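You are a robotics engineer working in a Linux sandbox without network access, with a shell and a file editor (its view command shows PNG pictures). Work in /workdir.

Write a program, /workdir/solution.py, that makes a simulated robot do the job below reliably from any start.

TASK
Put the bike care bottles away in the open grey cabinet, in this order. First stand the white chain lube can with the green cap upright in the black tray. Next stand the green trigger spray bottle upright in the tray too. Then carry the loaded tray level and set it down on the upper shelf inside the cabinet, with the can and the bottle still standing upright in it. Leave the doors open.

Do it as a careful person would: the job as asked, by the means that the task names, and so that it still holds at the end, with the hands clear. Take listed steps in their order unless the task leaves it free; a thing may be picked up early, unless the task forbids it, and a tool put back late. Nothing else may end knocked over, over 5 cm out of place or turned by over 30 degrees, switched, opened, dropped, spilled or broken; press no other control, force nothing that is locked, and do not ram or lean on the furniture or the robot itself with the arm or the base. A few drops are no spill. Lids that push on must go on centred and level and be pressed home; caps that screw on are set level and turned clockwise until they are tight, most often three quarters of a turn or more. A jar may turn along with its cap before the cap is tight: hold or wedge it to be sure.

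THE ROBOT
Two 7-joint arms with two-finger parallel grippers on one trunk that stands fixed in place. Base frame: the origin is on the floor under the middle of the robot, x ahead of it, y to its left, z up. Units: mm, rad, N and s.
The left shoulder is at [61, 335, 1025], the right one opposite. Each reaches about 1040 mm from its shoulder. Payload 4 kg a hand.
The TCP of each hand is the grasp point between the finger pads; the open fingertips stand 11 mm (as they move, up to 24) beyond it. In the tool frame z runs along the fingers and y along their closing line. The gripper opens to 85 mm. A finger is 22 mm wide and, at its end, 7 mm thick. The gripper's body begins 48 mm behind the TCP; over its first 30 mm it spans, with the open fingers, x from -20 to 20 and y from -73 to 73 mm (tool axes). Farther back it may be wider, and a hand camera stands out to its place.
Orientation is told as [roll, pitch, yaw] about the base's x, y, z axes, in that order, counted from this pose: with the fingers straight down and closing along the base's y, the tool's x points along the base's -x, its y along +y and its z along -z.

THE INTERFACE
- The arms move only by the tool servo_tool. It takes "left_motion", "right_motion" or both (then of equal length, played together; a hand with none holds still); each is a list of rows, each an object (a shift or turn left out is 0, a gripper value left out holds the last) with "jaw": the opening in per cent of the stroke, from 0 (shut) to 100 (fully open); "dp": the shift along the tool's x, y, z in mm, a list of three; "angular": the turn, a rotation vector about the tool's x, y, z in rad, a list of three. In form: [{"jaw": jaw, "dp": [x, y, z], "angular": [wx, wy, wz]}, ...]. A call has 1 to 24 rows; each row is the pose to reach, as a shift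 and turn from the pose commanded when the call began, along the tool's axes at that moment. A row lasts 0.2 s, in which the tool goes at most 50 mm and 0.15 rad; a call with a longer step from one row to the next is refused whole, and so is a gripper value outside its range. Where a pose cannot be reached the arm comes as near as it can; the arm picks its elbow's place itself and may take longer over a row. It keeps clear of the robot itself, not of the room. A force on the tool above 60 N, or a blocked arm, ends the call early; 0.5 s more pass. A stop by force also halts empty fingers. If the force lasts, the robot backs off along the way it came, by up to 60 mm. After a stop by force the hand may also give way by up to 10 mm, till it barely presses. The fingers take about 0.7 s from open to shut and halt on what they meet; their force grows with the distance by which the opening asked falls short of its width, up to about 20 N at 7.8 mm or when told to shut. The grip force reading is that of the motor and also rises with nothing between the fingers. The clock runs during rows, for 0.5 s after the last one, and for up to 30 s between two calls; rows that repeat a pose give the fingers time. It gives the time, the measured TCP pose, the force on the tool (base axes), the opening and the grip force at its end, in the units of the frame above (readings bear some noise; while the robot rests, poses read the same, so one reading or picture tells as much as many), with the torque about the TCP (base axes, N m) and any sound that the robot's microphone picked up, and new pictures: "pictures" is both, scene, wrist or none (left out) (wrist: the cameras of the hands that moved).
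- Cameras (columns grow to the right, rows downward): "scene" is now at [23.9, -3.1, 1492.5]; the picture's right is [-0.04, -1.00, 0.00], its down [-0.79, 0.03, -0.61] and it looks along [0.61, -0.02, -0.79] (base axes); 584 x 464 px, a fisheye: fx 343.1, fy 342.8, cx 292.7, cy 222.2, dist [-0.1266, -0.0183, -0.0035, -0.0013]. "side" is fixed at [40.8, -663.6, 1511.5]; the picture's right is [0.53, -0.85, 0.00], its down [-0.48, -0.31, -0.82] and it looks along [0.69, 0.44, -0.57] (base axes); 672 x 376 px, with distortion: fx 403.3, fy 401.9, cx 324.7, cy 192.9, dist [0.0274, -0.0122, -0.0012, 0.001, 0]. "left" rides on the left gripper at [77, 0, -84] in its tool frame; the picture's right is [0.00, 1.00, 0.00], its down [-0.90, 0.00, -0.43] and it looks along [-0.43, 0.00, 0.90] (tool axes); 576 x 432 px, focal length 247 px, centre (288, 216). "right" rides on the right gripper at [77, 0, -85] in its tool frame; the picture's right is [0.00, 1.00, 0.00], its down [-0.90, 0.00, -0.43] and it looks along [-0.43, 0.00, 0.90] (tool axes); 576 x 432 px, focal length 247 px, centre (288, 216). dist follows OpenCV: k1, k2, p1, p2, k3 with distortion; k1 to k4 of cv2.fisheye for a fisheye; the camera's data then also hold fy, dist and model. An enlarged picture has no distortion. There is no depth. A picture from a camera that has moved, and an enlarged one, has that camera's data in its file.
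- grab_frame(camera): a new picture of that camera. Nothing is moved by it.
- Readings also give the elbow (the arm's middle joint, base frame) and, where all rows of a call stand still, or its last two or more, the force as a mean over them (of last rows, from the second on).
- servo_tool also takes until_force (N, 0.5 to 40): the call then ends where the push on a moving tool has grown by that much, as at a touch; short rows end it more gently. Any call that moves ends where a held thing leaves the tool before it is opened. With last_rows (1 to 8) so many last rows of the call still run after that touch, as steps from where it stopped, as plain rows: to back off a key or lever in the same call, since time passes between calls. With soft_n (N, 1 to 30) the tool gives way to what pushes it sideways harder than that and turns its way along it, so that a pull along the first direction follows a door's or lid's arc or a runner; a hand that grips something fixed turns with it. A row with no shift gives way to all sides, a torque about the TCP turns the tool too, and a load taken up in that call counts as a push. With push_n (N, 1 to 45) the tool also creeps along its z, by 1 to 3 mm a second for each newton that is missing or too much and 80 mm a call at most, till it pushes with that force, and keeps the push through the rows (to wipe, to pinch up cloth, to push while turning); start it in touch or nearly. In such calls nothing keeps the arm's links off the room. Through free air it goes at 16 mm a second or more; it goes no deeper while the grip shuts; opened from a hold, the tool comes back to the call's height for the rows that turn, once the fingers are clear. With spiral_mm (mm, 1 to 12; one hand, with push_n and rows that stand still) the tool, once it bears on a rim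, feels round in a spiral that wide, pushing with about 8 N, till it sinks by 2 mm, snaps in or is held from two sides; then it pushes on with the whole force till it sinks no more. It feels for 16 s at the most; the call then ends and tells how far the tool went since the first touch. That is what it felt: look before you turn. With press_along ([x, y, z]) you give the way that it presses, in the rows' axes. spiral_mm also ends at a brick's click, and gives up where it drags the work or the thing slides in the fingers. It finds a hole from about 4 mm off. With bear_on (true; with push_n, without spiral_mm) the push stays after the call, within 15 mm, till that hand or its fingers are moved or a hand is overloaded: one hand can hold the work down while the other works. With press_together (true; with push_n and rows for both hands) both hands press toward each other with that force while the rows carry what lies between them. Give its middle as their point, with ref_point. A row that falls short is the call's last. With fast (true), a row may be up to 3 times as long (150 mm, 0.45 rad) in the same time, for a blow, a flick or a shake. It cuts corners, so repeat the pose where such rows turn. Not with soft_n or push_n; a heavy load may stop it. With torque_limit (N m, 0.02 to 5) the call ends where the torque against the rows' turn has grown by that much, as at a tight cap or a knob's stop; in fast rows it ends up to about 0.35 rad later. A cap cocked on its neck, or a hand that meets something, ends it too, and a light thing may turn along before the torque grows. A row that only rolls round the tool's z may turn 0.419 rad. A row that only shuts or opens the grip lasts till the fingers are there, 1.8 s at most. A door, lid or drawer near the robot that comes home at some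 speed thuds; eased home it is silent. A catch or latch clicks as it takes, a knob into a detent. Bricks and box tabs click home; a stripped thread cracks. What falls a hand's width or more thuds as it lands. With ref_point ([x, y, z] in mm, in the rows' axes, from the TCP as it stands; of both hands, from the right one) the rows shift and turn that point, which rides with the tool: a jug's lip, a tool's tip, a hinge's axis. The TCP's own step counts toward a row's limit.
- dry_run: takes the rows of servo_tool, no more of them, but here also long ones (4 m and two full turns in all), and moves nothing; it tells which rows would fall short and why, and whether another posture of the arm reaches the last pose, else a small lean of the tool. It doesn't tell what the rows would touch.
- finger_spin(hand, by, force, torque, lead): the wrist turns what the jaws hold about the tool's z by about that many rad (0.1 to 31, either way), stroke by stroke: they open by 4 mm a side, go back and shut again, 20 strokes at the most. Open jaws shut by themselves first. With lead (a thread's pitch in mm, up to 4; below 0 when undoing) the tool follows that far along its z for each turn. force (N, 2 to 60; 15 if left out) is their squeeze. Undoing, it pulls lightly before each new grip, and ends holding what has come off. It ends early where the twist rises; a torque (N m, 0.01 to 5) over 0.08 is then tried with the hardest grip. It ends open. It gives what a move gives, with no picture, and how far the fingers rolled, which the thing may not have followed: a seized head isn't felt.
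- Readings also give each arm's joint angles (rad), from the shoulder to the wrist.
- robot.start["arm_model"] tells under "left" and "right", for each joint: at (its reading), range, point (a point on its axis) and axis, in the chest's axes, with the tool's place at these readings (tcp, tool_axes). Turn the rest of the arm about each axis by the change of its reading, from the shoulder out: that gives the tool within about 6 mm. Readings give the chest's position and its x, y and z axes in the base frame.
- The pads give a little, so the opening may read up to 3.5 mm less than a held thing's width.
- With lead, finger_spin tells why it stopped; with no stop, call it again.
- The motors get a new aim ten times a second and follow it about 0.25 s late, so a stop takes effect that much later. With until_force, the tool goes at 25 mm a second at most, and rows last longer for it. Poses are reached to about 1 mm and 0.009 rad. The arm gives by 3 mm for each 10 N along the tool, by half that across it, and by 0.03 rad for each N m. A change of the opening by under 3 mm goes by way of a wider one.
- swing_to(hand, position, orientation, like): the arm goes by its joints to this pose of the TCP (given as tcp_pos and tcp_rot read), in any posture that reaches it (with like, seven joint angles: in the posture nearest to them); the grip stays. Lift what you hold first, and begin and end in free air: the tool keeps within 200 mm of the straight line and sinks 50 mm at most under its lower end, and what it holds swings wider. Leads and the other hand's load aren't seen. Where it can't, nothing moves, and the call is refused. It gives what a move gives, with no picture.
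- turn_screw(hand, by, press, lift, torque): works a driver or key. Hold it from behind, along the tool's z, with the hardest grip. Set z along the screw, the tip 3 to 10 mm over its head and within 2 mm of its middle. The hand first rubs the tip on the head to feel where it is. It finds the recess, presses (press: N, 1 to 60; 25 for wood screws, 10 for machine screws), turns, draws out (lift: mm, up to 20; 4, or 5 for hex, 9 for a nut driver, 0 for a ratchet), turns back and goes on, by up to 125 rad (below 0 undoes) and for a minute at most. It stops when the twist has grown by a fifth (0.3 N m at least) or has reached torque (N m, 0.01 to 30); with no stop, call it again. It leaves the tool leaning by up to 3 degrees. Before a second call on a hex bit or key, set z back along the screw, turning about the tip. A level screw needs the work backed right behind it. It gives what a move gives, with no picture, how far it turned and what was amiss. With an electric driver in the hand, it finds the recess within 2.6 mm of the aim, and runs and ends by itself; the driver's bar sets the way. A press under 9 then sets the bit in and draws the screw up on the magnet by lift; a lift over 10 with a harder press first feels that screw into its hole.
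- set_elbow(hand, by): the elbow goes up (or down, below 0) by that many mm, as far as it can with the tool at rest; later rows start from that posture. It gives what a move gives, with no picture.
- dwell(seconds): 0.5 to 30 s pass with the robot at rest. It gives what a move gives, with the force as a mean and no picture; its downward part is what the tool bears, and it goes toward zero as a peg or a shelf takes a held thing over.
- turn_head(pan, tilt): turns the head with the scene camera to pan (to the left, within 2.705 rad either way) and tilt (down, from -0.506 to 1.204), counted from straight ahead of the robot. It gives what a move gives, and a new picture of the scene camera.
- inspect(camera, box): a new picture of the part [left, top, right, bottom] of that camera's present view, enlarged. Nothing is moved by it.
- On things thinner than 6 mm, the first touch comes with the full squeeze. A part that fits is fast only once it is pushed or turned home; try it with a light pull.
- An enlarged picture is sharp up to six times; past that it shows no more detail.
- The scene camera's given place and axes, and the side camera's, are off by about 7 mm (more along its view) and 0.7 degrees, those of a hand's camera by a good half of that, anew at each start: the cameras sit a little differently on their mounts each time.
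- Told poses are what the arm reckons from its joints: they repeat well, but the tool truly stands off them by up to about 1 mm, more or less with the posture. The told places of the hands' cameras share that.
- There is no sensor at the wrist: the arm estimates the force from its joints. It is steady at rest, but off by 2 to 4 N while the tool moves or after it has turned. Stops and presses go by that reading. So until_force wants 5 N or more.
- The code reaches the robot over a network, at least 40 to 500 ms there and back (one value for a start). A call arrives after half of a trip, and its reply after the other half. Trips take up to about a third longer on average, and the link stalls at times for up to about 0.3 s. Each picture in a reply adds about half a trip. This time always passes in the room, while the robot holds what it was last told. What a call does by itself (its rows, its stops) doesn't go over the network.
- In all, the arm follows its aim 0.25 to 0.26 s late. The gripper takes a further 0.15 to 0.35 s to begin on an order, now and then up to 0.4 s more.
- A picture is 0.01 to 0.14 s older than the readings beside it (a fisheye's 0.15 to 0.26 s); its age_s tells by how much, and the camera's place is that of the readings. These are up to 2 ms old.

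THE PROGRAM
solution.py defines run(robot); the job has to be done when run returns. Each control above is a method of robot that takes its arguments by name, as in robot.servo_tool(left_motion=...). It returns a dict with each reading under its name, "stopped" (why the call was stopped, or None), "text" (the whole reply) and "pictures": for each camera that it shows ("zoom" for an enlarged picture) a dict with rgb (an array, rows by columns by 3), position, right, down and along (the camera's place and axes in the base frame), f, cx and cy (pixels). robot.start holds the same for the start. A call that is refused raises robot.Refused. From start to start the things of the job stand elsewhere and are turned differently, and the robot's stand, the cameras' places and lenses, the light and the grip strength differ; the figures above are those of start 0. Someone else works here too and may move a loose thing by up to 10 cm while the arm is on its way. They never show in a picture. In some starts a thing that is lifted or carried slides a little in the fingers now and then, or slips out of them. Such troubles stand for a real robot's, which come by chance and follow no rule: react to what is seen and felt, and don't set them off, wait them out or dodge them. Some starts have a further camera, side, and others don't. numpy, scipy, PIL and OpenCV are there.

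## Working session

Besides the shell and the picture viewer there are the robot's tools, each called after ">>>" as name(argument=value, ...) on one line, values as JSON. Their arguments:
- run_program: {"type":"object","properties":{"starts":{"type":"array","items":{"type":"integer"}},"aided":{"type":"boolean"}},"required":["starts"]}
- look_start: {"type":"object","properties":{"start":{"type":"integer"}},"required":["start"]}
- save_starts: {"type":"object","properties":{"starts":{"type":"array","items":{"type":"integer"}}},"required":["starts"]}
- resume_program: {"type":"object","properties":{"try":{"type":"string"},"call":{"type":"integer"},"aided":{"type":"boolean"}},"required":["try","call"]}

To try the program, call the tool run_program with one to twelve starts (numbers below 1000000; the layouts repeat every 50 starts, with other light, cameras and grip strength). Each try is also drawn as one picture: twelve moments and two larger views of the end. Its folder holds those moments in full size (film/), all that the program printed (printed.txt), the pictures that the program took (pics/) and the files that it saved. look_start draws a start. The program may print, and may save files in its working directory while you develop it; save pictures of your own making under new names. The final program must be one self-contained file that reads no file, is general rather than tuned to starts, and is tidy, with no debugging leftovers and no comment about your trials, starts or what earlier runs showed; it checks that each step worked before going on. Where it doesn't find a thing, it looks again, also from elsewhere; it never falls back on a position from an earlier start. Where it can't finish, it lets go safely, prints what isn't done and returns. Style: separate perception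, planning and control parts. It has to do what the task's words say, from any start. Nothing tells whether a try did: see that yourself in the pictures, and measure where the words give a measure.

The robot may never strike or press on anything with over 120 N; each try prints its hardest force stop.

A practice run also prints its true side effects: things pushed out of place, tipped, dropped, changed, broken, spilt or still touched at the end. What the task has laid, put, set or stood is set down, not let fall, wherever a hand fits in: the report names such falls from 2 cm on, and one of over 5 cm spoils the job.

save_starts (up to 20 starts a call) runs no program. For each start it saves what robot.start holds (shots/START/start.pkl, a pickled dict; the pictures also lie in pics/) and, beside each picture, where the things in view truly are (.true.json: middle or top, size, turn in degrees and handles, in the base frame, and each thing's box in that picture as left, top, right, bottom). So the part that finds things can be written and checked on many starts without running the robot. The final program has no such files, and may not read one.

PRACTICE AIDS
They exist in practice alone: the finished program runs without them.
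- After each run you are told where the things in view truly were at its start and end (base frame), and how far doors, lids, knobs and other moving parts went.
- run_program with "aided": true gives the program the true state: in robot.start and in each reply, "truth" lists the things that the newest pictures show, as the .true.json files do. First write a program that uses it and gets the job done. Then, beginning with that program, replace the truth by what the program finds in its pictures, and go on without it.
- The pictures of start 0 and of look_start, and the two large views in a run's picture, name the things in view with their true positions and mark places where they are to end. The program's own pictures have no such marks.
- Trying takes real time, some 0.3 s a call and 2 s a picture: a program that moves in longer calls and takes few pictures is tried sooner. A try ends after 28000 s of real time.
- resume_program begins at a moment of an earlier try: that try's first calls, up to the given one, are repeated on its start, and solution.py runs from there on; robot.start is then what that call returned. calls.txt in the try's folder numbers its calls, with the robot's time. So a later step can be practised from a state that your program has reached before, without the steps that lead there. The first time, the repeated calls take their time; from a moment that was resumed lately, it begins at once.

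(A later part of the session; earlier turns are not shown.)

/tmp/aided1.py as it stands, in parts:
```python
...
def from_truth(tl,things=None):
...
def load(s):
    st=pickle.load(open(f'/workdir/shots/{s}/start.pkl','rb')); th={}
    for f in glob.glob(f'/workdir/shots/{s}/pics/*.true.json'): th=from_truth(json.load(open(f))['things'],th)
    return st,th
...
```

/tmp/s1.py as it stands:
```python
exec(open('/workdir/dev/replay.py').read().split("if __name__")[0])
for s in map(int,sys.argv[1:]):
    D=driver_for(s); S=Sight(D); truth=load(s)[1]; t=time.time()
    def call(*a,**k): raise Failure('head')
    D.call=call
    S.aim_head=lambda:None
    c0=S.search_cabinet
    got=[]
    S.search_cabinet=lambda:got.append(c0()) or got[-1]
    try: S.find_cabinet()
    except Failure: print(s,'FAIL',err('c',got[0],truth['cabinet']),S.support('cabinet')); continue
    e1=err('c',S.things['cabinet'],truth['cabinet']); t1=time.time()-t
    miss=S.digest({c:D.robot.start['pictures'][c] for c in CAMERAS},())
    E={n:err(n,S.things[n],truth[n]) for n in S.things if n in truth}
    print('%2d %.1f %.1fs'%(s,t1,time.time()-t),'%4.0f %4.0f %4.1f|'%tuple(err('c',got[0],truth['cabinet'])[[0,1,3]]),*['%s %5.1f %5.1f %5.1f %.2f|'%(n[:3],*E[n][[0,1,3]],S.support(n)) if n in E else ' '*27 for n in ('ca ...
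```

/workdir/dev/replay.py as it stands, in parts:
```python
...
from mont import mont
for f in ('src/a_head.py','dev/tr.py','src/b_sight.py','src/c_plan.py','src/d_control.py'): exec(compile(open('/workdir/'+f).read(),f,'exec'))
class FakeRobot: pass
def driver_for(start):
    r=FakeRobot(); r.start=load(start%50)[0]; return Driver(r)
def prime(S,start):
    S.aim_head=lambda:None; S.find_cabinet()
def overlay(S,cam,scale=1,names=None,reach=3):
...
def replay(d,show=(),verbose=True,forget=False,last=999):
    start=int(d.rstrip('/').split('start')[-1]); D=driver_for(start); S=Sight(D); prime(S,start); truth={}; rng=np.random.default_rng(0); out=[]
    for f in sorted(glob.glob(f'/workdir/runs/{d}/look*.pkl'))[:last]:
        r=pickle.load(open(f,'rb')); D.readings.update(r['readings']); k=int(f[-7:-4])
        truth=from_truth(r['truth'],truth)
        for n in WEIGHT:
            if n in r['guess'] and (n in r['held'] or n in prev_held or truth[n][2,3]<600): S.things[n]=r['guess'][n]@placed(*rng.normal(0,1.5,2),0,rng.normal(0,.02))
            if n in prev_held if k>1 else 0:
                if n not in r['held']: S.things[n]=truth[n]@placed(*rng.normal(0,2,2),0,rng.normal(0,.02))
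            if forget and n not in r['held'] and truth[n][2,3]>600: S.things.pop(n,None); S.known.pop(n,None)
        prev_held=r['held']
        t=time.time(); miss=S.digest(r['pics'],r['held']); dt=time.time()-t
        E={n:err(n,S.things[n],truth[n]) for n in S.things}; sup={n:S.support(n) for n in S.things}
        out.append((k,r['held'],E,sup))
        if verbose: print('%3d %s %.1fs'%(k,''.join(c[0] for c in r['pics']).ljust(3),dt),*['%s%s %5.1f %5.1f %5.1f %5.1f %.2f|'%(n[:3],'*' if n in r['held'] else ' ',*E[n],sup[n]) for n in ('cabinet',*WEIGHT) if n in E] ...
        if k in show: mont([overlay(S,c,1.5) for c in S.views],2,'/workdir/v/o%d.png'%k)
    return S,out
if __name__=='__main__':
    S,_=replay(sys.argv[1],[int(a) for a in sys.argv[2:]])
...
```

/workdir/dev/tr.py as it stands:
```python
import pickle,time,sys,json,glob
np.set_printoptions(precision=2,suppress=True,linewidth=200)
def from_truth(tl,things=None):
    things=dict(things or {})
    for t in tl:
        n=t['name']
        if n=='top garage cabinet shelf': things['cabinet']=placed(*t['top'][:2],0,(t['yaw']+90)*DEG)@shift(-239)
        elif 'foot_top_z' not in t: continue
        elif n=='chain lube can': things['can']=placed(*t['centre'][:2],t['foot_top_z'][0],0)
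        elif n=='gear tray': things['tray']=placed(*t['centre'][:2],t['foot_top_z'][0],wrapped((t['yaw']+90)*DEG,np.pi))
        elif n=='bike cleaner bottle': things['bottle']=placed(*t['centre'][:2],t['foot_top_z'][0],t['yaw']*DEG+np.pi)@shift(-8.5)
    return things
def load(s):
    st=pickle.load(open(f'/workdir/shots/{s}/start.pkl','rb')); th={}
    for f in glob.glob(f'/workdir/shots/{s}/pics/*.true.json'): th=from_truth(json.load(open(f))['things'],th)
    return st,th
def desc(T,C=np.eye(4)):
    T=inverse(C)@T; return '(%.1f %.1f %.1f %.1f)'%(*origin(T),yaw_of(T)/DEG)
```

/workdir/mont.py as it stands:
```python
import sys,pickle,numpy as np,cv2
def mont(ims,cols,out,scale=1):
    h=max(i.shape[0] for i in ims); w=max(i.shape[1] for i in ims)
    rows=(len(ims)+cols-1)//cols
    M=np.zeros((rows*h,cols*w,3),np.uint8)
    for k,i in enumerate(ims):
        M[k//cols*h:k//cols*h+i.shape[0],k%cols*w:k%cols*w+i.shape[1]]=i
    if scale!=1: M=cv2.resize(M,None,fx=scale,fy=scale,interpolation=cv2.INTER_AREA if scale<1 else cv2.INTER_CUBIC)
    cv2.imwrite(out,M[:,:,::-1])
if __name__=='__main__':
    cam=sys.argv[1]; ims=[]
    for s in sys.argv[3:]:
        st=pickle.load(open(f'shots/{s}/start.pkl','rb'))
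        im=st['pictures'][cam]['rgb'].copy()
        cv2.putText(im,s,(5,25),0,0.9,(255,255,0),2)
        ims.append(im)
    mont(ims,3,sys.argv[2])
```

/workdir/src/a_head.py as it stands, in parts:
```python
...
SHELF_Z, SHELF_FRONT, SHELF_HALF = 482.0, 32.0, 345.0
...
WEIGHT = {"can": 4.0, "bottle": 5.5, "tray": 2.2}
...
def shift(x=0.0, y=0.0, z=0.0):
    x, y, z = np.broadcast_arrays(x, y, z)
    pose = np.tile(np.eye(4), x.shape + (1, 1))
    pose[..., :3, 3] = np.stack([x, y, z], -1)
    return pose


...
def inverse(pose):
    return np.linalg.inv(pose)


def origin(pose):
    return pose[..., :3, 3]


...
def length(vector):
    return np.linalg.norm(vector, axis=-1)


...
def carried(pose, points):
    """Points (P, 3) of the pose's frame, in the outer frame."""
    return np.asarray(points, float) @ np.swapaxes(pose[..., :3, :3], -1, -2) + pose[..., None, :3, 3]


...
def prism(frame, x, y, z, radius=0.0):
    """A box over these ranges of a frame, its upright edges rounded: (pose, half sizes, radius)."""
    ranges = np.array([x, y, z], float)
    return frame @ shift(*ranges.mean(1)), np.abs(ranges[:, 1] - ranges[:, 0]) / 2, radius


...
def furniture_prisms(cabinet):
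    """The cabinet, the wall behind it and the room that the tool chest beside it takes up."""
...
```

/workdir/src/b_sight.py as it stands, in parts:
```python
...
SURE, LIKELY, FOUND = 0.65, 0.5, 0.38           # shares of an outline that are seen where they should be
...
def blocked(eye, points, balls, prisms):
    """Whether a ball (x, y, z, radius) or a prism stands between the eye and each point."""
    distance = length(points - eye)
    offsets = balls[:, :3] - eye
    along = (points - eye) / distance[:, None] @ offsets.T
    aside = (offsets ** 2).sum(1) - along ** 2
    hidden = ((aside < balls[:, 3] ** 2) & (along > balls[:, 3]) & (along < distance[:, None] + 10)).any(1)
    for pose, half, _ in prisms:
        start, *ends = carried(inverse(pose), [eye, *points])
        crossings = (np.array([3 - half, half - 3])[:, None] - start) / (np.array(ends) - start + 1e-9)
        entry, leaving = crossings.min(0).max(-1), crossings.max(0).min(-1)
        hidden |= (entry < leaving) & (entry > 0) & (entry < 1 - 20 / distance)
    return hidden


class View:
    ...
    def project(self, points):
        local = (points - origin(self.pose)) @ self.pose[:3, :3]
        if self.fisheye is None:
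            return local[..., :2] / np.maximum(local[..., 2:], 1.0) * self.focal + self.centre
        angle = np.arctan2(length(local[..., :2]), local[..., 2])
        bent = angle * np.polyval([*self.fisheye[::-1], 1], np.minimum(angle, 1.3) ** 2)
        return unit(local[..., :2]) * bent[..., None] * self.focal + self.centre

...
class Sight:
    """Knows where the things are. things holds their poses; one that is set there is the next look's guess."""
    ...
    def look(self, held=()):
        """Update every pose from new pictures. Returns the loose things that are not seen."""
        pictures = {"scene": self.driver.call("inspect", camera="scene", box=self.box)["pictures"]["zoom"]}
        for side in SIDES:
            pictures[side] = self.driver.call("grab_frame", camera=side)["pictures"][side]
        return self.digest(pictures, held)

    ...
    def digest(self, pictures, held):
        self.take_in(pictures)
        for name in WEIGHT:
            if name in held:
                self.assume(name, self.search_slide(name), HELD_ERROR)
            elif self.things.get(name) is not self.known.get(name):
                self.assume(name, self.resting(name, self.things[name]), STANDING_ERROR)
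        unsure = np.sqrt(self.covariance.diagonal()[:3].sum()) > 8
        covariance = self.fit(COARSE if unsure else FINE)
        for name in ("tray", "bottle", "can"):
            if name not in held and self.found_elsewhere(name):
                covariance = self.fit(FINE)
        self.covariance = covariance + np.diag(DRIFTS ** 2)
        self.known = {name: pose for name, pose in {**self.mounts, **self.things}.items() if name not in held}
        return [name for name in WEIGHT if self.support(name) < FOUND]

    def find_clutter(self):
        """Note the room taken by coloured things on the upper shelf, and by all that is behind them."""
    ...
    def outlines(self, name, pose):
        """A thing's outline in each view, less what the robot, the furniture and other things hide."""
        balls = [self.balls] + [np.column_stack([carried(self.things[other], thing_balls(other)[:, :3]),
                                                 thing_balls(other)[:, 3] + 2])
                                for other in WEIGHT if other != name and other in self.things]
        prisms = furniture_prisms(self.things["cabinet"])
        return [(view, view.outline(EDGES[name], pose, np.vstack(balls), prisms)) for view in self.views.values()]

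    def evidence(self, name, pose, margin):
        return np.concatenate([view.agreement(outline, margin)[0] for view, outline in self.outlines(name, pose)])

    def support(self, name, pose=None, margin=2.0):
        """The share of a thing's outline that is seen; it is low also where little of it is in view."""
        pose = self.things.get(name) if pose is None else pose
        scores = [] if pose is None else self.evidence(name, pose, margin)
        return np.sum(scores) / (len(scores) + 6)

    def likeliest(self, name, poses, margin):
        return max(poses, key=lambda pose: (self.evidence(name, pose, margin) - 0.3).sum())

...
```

```bash
cd /workdir && export OMP_NUM_THREADS=1 OPENBLAS_NUM_THREADS=1 && cat > /tmp/s2.py <<'E'
exec(open('/workdir/dev/replay.py').read().split("if __name__")[0])
for d in sys.argv[1:]:
    S,out=replay(d,verbose=False); print(d)
    for k,held,E,sup in out:
        bad=[n for n in E if np.abs(E[n][:3]).max()>3.5 or abs(E[n][3])>3 or sup[n]<.5]
        if bad: print('  %3d'%k,*['%s%s %5.1f %5.1f %5.1f %5.1f %.2f|'%(n[:3],'*' if n in held else ' ',*E[n],sup[n]) for n in bad])
    for n in ('cabinet',*WEIGHT): a=np.array([E[n] for k,h,E,s in out if n in E]); print('     ',n,'mean',a.mean(0),'sd',a.std(0))
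E
(python /tmp/s2.py 013_start1 013_start2 016_start12 016_start37 > /tmp/a.txt 2>&1 & python /tmp/s2.py 016_start16 016_start31 016_start8 > /tmp/b.txt 2>&1; wait); cat /tmp/a.txt /tmp/b.txt
```

```text
013_start1
    2 can    4.4  -1.9  -0.1   0.0 0.83|
    3 can    3.7  -2.6  -0.1   0.0 0.56|
    5 can    2.6  -2.2  -0.1   0.0 0.00|
    6 can    2.5  -2.1  -0.1   0.0 0.00|
    7 can    2.5  -2.1  -0.1   0.0 0.00|
   17 can    1.1  -1.5  -0.0   0.0 0.25|
   21 can    1.7  -1.4  -0.1   0.0 0.00|
   25 can    1.9  -1.7  -0.1   0.0 0.00|
   35 can    3.6  -1.7  -0.2   0.0 0.91|
   39 can    3.6  -1.5  -0.2   0.0 0.91|
   40 can    3.8  -1.5  -0.2   0.0 0.91|
      cabinet mean [ 0.91 -1.3   0.16 -0.01] sd [0.32 0.4  0.09 0.01]
      can mean [ 1.79 -1.53 -0.1   0.  ] sd [1.21 0.67 0.16 0.  ]
      bottle mean [ 0.44 -1.31  0.49 -0.42] sd [0.8  0.64 0.47 0.89]
      tray mean [ 1.46 -1.4   0.05  0.37] sd [1.03 0.66 0.57 0.4 ]
013_start2
    4 bot    0.2  -0.4   0.2  -0.1 0.00|
    5 bot    0.2  -0.5   0.2  -0.2 0.00|
      cabinet mean [-0.14 -0.27 -0.33  0.01] sd [0.47 0.21 0.13 0.01]
      can mean [ 0.03 -0.51 -0.11  0.  ] sd [0.87 0.65 0.58 0.  ]
      bottle mean [-0.06 -0.96  0.12  0.19] sd [0.84 0.76 0.27 0.73]
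      tray mean [ 0.23 -1.19 -0.14  0.48] sd [1.16 0.9  0.67 0.54]
016_start12
    7 bot    3.5  -0.4   0.2  -0.8 0.77|
      cabinet mean [ 0.97  0.18 -0.11 -0.06] sd [0.17 0.36 0.03 0.02]
      can mean [1.4  0.   0.15 0.  ] sd [1.08 0.73 0.29 0.  ]
      bottle mean [ 1.01 -0.59  0.36 -0.43] sd [1.14 0.58 0.36 0.53]
      tray mean [ 0.67 -0.88  0.19 -0.1 ] sd [0.85 0.86 0.78 0.6 ]
016_start37
   10 bot   -1.2   0.7   0.2  -3.9 0.57|
   11 bot   -0.3   0.3   0.1  -4.0 0.55|
   12 bot    0.0   0.2   0.1  -2.9 0.47|
   13 bot*   1.1   1.4   0.1   9.5 0.45|
   14 bot*   1.6  -0.6   0.6   7.9 0.53|
   15 bot*   1.4   0.3   0.6   6.6 0.50|
   16 bot*  -1.1  -1.3   0.6   5.0 0.53|
   23 bot   -0.4   0.0  -0.0 159.2 0.65|
   25 bot   -0.3   0.3  -0.0  -1.0 0.38|
      cabinet mean [-0.01  0.27 -0.18 -0.08] sd [0.57 0.29 0.12 0.05]
      can mean [ 0.33 -1.31 -0.07  0.  ] sd [1.19 1.14 0.13 0.  ]
      bottle mean [-0.19 -0.36  0.05  7.29] sd [ 0.85  0.67  0.47 31.17]
      tray mean [ 0.17 -0.54  0.11 -0.1 ] sd [0.91 0.76 0.08 0.4 ]
016_start16
    2 tra    0.4  -4.2  -0.0   0.9 0.89|
    3 tra    0.2  -4.2   0.0   0.7 0.85| can    3.8  -3.7  -0.1   0.0 0.76|
    4 can    4.2  -4.0  -0.1   0.0 0.21|
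    5 can    4.0  -3.9  -0.1   0.0 0.00|
    6 bot    1.3  -3.6   0.2   0.4 0.74| can    4.0  -4.0  -0.1   0.0 0.00|
    7 bot    1.9  -3.7   0.2   0.3 0.74| can    4.3  -3.9  -0.1   0.0 0.00|
    8 can    1.7  -3.8  -0.1   0.0 0.93|
      cabinet mean [ 0.38 -0.8  -0.25 -0.04] sd [0.33 0.57 0.13 0.03]
      can mean [ 0.94 -1.45 -0.11  0.  ] sd [1.68 1.49 0.28 0.  ]
      bottle mean [-0.08 -1.55  0.28  0.3 ] sd [0.92 1.12 0.22 0.37]
      tray mean [ 0.29 -0.89  0.1   0.08] sd [0.73 1.18 0.68 0.49]
016_start31
    7 bot    3.6  -0.2   0.1  -0.0 0.74|
   31 can*  -1.6  -0.9   0.1   0.0 0.25|
      cabinet mean [ 0.15 -0.09 -0.08 -0.05] sd [0.5  0.31 0.05 0.02]
      can mean [ 0.78  0.34 -0.07  0.  ] sd [1.21 0.75 0.21 0.  ]
      bottle mean [ 0.6  -0.14  0.13 -0.21] sd [1.47 0.64 0.17 0.75]
      tray mean [-0.18 -0.85  0.11 -0.41] sd [0.98 0.99 0.64 0.39]
016_start8
   10 bot    0.7  -1.6   0.2   0.0 0.48|
   15 tra    1.5  -1.7   0.4  -0.8 0.25| bot*   2.7  -0.3   1.3  -0.5 0.45|
   18 bot   -0.3  -0.5   0.0   0.9 0.49|
   21 bot   -0.2  -1.3  -0.0 -161.7 0.53|
   22 bot    0.5  -1.1   0.0 -163.1 0.50|
   23 bot   -0.6  -1.5   0.0 -169.5 0.43|
   25 bot   -0.7  -0.7   0.0   1.8 0.36|
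      cabinet mean [ 0.64  0.34 -0.06 -0.06] sd [0.41 0.21 0.07 0.05]
      can mean [ 1.02 -0.52 -0.16  0.  ] sd [1.25 0.98 0.34 0.  ]
      bottle mean [  0.26  -1.28   0.23 -19.15] sd [ 0.9   0.88  0.41 53.79]
      tray mean [ 0.57 -1.07  0.17  0.  ] sd [0.92 0.59 0.51 0.38]
```

```bash
cd /workdir && export OMP_NUM_THREADS=1 OPENBLAS_NUM_THREADS=1 && cat > /tmp/s3.py <<'E'
exec(open('/workdir/dev/replay.py').read().split("if __name__")[0])
ims=[]
for arg in sys.argv[1:]:
    d,k=arg.split(':'); S,out=replay(d,verbose=False,last=int(k))
    c=origin(S.things['bottle']@shift(0,0,120))
    for cam in S.views:
        v=S.views[cam]; sc=3 if cam=='scene' else 1
        im=overlay(S,cam,sc)
        if cam=='scene':
            u,w=(v.project(c)*sc).astype(int); im=im[max(w-216,0):w+216,max(u-288,0):u+288]
        ims.append(im)
    if len(S.views)<3: ims.append(ims[-1]*0)
mont(ims,3,'/workdir/v/o.png')
E
python /tmp/s3.py 016_start8:21 016_start8:15 016_start37:13 016_start37:23
```

```text
(no output)
```

View /workdir/v/o.png

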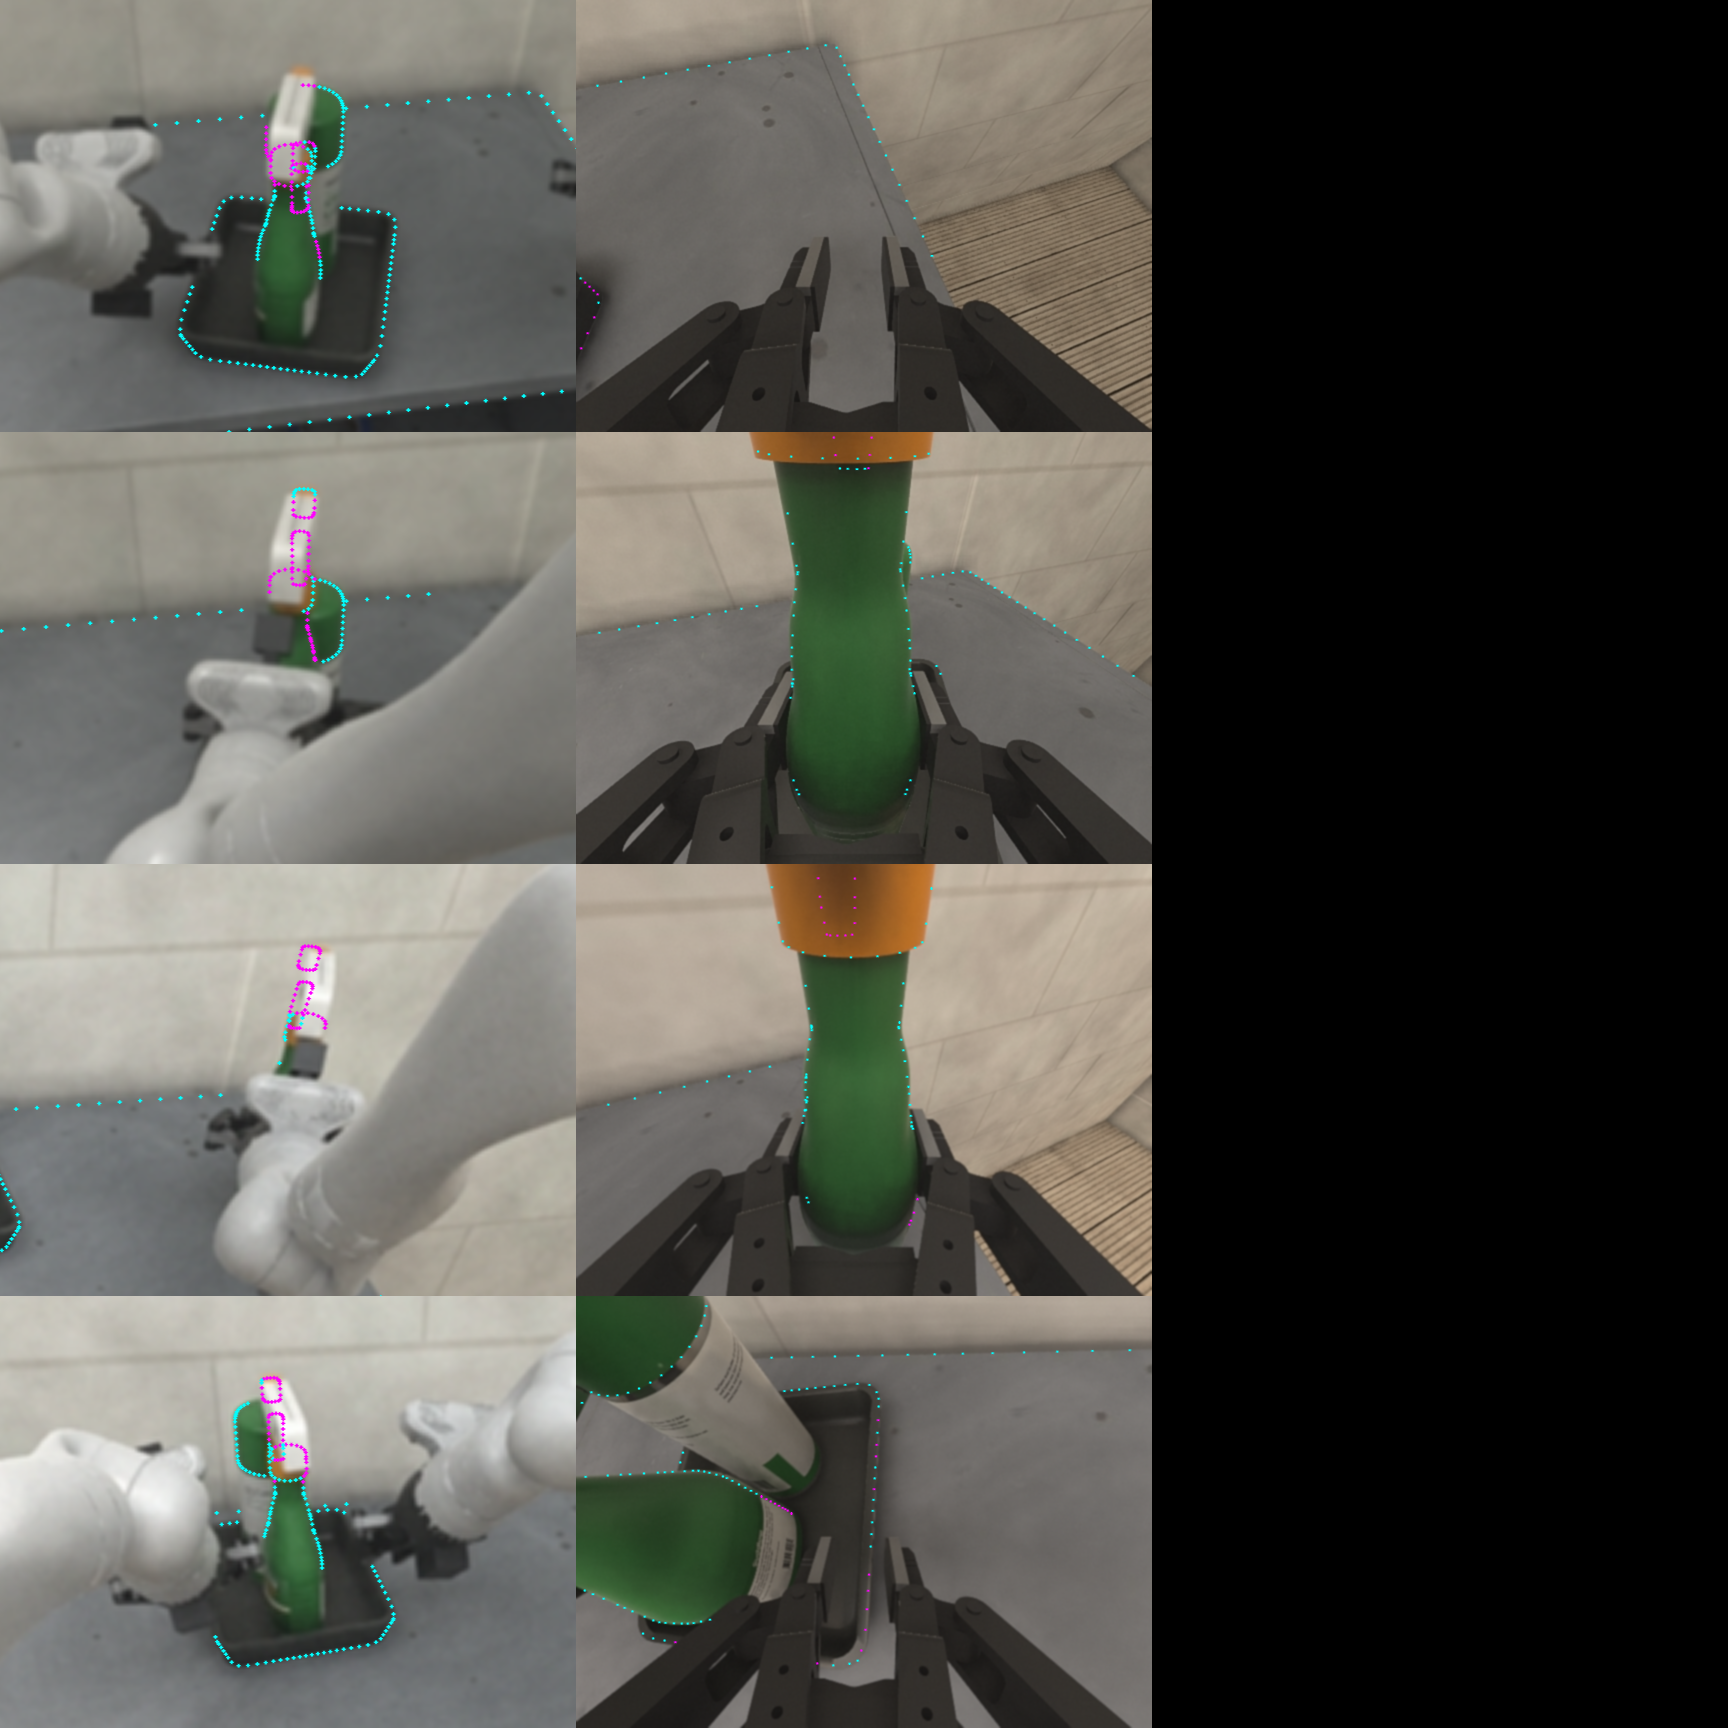

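```bash
cd /workdir && export OMP_NUM_THREADS=1 OPENBLAS_NUM_THREADS=1 && python - <<'E'
s=open('src/b_sight.py').read()
s=s.replace("(entry < 1 - 20 / distance)","(entry < 1 - 3 / distance)")
s=s.replace('''        prisms = furniture_prisms(self.things["cabinet"])
        return [(view,''','''        prisms = furniture_prisms(self.things["cabinet"])
        if name == "bottle":                    # its own head and neck hide the orange parts from behind
            prisms += [prism(pose, (-42, 45), (-15, 15), (181, 227)), prism(pose, (-11, 11), (-11, 11), (110, 190))]
        return [(view,''')
s=s.replace('''        return [name for name in WEIGHT if self.support(name) < FOUND]
''','')
s=s.replace('''        """Update every pose from new pictures. Returns the loose things that are not seen."""''','''        """Update every pose from new pictures; held names the things that are off the ground."""''')
s=s.replace("        return self.digest(pictures, held)","        self.digest(pictures, held)")
s=s.replace('''    def likeliest(self''','''    def sees(self, name):
        return self.support(name) > FOUND

    def misses(self, name):
        """Whether a thing's place is in view, and the thing is not there."""
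        return (FOUND - self.evidence(name, self.things[name], 3.0)).sum() > 6

    def likeliest(self''')
open('src/b_sight.py','w').write(s)
s=open('dev/replay.py').read()
s=s.replace("miss=S.digest(r['pics'],r['held']); dt=time.time()-t","S.digest(r['pics'],r['held']); dt=time.time()-t; miss=[n for n in WEIGHT if n in S.things and S.misses(n)]\n        if miss and not verbose: print('  MISS',k,miss)")
open('dev/replay.py','w').write(s)
E
(python /tmp/s2.py 013_start1 013_start2 016_start12 016_start37 > /tmp/a.txt 2>&1 & python /tmp/s2.py 016_start16 016_start31 016_start8 > /tmp/b.txt 2>&1; wait); cat /tmp/a.txt /tmp/b.txt | grep -v ' 0.00|$' | grep -v 'cabinet mean'
```

```text
013_start1
    2 can    4.2  -2.0  -0.1   0.0 0.82|
    3 can    3.6  -2.6  -0.1   0.0 0.56|
   17 can    0.9  -1.6  -0.0   0.0 0.25|
   35 can    3.6  -1.6  -0.2   0.0 0.91|
   39 can    3.5  -1.5  -0.2   0.0 0.91|
   40 can    3.7  -1.5  -0.2   0.0 0.91|
      can mean [ 1.74 -1.52 -0.1   0.  ] sd [1.18 0.66 0.16 0.  ]
      bottle mean [ 0.47 -1.33  0.52 -0.38] sd [0.8  0.63 0.44 0.87]
      tray mean [ 1.43 -1.41  0.05  0.37] sd [1.03 0.65 0.57 0.4 ]
013_start2
      can mean [ 0.06 -0.53 -0.11  0.  ] sd [0.86 0.65 0.55 0.  ]
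      bottle mean [-0.06 -0.99  0.13  0.13] sd [0.85 0.74 0.28 0.63]
      tray mean [ 0.27 -1.21 -0.14  0.48] sd [1.14 0.89 0.64 0.54]
016_start12
      can mean [ 1.36 -0.01  0.15  0.  ] sd [1.05 0.73 0.28 0.  ]
      bottle mean [ 1.05 -0.59  0.36 -0.48] sd [1.1  0.54 0.33 0.56]
      tray mean [ 0.66 -0.9   0.19 -0.1 ] sd [0.85 0.86 0.77 0.6 ]
016_start37
   10 bot   -1.2   0.5   0.2  -4.2 0.83|
   11 bot   -0.3   0.2   0.1  -4.3 0.81|
   14 bot*   1.7  -0.8   0.7   6.2 0.81|
   15 bot*   1.4   0.1   0.7   5.6 0.73|
   16 bot*  -1.0  -1.1   0.9   3.9 0.82|
      can mean [ 0.3  -1.29 -0.07  0.  ] sd [1.21 1.13 0.12 0.  ]
      bottle mean [-0.14 -0.44  0.26 -0.04] sd [0.87 0.58 0.45 2.53]
      tray mean [ 0.19 -0.51  0.07 -0.1 ] sd [0.96 0.75 0.17 0.38]
016_start16
    2 tra    0.4  -4.2  -0.0   0.9 0.89|
    3 tra    0.3  -4.2   0.0   0.7 0.85| can    3.8  -3.8  -0.1   0.0 0.76|
    4 can    4.2  -4.0  -0.1   0.0 0.22|
    8 can    1.7  -3.7  -0.1   0.0 0.92|
      can mean [ 0.93 -1.44 -0.1   0.  ] sd [1.67 1.51 0.26 0.  ]
      bottle mean [-0.06 -1.53  0.23  0.26] sd [0.95 1.14 0.18 0.41]
      tray mean [ 0.32 -0.89  0.1   0.09] sd [0.72 1.18 0.68 0.48]
016_start31
    7 bot    3.6  -0.2   0.1  -0.0 0.84|
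   31 can*  -1.6  -0.9   0.1   0.0 0.25|
      can mean [ 0.75  0.37 -0.05  0.  ] sd [1.21 0.73 0.21 0.  ]
      bottle mean [ 0.62 -0.14  0.14 -0.26] sd [1.47 0.63 0.2  0.74]
      tray mean [-0.16 -0.85  0.12 -0.42] sd [0.99 0.98 0.65 0.39]
016_start8
    8 bot    0.8  -1.9   0.1   3.2 0.84|
   15 tra    1.5  -1.7   0.4  -0.7 0.33|
      can mean [ 0.99 -0.46 -0.16  0.  ] sd [1.22 0.97 0.33 0.  ]
      bottle mean [ 0.23 -1.12  0.19  0.92] sd [0.9  0.91 0.29 0.92]
      tray mean [ 0.54 -1.03  0.16 -0.01] sd [0.93 0.59 0.52 0.38]
```

```bash
cd /workdir && export OMP_NUM_THREADS=1 OPENBLAS_NUM_THREADS=1 && cat > /tmp/s4.py <<'E'
exec(open('/workdir/dev/replay.py').read().split("if __name__")[0])
def tclut(tl,C):
    o={}
    for t in tl:
        if 'funnel' in t['name'] or 'tape' in t['name']:
            p=carried(inverse(C),[t['centre']])[0]; o[t['name']]=(p[:2].round(),t['size'])
    return o
def show(S,C):
    return [ '(x %.0f y %.0f..%.0f)'%(origin(inverse(C)@p)[0]-h[0],origin(inverse(C)@p)[1]-h[1],origin(inverse(C)@p)[1]+h[1]) for p,h,r in S.clutter]
for d in ['013_start1','013_start2','016_start12','016_start37','016_start16','016_start31','016_start8']:
    S,out=replay(d,verbose=False,last=1); r=pickle.load(open(f'runs/{d}/look001.pkl','rb')); C=from_truth(r['truth'])['cabinet']
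    S.find_clutter(); print(d,show(S,C),tclut(r['truth'],C))
for s in range(0,50,2):
    D=driver_for(s); S=Sight(D); prime(S,s); C=load(s)[1]['cabinet']; S.find_clutter()
    tl=[t for f in glob.glob(f'/workdir/shots/{s}/pics/*.true.json') for t in json.load(open(f))['things']]
    print(s,show(S,C),[v[0] for v in tclut(tl,C).values()])
E
python /tmp/s4.py
```

```text
013_start1 ['(x 241 y -153..-57)', '(x 247 y 159..288)'] {}
013_start2 ['(x 237 y -168..-51)', '(x 289 y 72..171)'] {}
016_start12 ['(x 241 y -156..-51)', '(x 319 y 108..150)'] {}
016_start37 ['(x 241 y -166..-49)', '(x 179 y 47..179)'] {}
016_start16 ['(x 242 y -151..-64)', '(x 252 y 101..230)'] {}
016_start31 ['(x 251 y -107..-74)', '(x 251 y 145..271)'] {}
016_start8 ['(x 245 y -148..-58)', '(x 209 y 50..176)'] {}
0 ['(x 290 y -167..-152)', '(x 245 y -155..-53)', '(x 281 y 67..175)'] []
2 ['(x 242 y -162..-45)', '(x 287 y 69..180)'] []
4 ['(x 235 y -170..-50)', '(x 251 y 115..235)'] []
6 ['(x 237 y -169..-49)', '(x 293 y 80..164)'] []
8 ['(x 244 y -149..-65)', '(x 206 y 47..173)'] []
10 ['(x 246 y -134..-74)', '(x 210 y 55..172)'] []
12 ['(x 242 y -154..-55)', '(x 318 y 77..167)'] []
14 ['(x 245 y -135..-90)'] []
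16 ['(x 247 y -128..-98)', '(x 251 y 106..232)'] []
18 ['(x 241 y -167..-53)', '(x 250 y -11..121)'] []
20 ['(x 248 y 127..256)'] []
22 ['(x 241 y -152..-53)'] []
24 ['(x 242 y -137..-59)', '(x 285 y 73..163)'] []
26 ['(x 239 y -161..-50)', '(x 251 y 100..226)'] []
28 ['(x 240 y -145..-55)', '(x 289 y 74..176)'] []
30 ['(x 242 y -154..-52)'] []
32 ['(x 243 y -156..-51)', '(x 180 y 51..174)'] []
34 ['(x 238 y -158..-50)', '(x 248 y 148..277)'] []
36 ['(x 238 y -143..-44)', '(x 248 y 112..220)'] []
38 ['(x 237 y -146..-50)', '(x 283 y 100..151)'] []
40 ['(x 238 y -143..-65)', '(x 250 y 148..271)'] []
42 ['(x 238 y -148..-52)', '(x 250 y 83..206)'] []
44 ['(x 238 y -152..-59)', '(x 248 y 10..142)'] []
46 ['(x 243 y -156..-54)', '(x 252 y 93..222)'] []
48 ['(x 242 y -128..-53)', '(x 248 y 136..265)'] []
```

```bash
cd /workdir && export OMP_NUM_THREADS=1 OPENBLAS_NUM_THREADS=1 && cat > /tmp/s5.py <<'E'
exec(open('/workdir/dev/replay.py').read().split("if __name__")[0])
ims=[]
def do(S):
    cabinet,view,cell=S.things['cabinet'],S.views['scene'],3.0
    x, y = np.meshgrid(np.arange(SHELF_FRONT + 10, 340, cell), np.arange(-SHELF_HALF, SHELF_HALF, cell))
    points = origin(cabinet @ shift(x, y, SHELF_Z))
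    colours = cv2.remap(view.rgb, np.float32(view.project(points)), None, cv2.INTER_LINEAR)
    tint=np.log(colours+10); tint-=tint.mean(-1,keepdims=True); d=length(tint-np.median(tint,(0,1)))
    a=np.clip(colours*2,0,255).astype(np.uint8); b=a.copy(); b[d>.1]=(0,255,255); b[d>.14]=(255,255,0); b[d>.2]=(255,0,255)
    ims.append(np.vstack([np.swapaxes(i,0,1)[::-1,::-1] for i in(a,b)]))
for d in ['016_start31','016_start8','016_start12','016_start16']:
    S,out=replay(d,verbose=False,last=1); do(S)
for s in (0,8,10,14,16,20,22,30,48,15,5,36,7,9,11,13,17):
    D=driver_for(s); S=Sight(D); prime(S,s); do(S)
mont(ims,7,'/workdir/v/o.png')
E
python /tmp/s5.py
```

```text
(no output)
```

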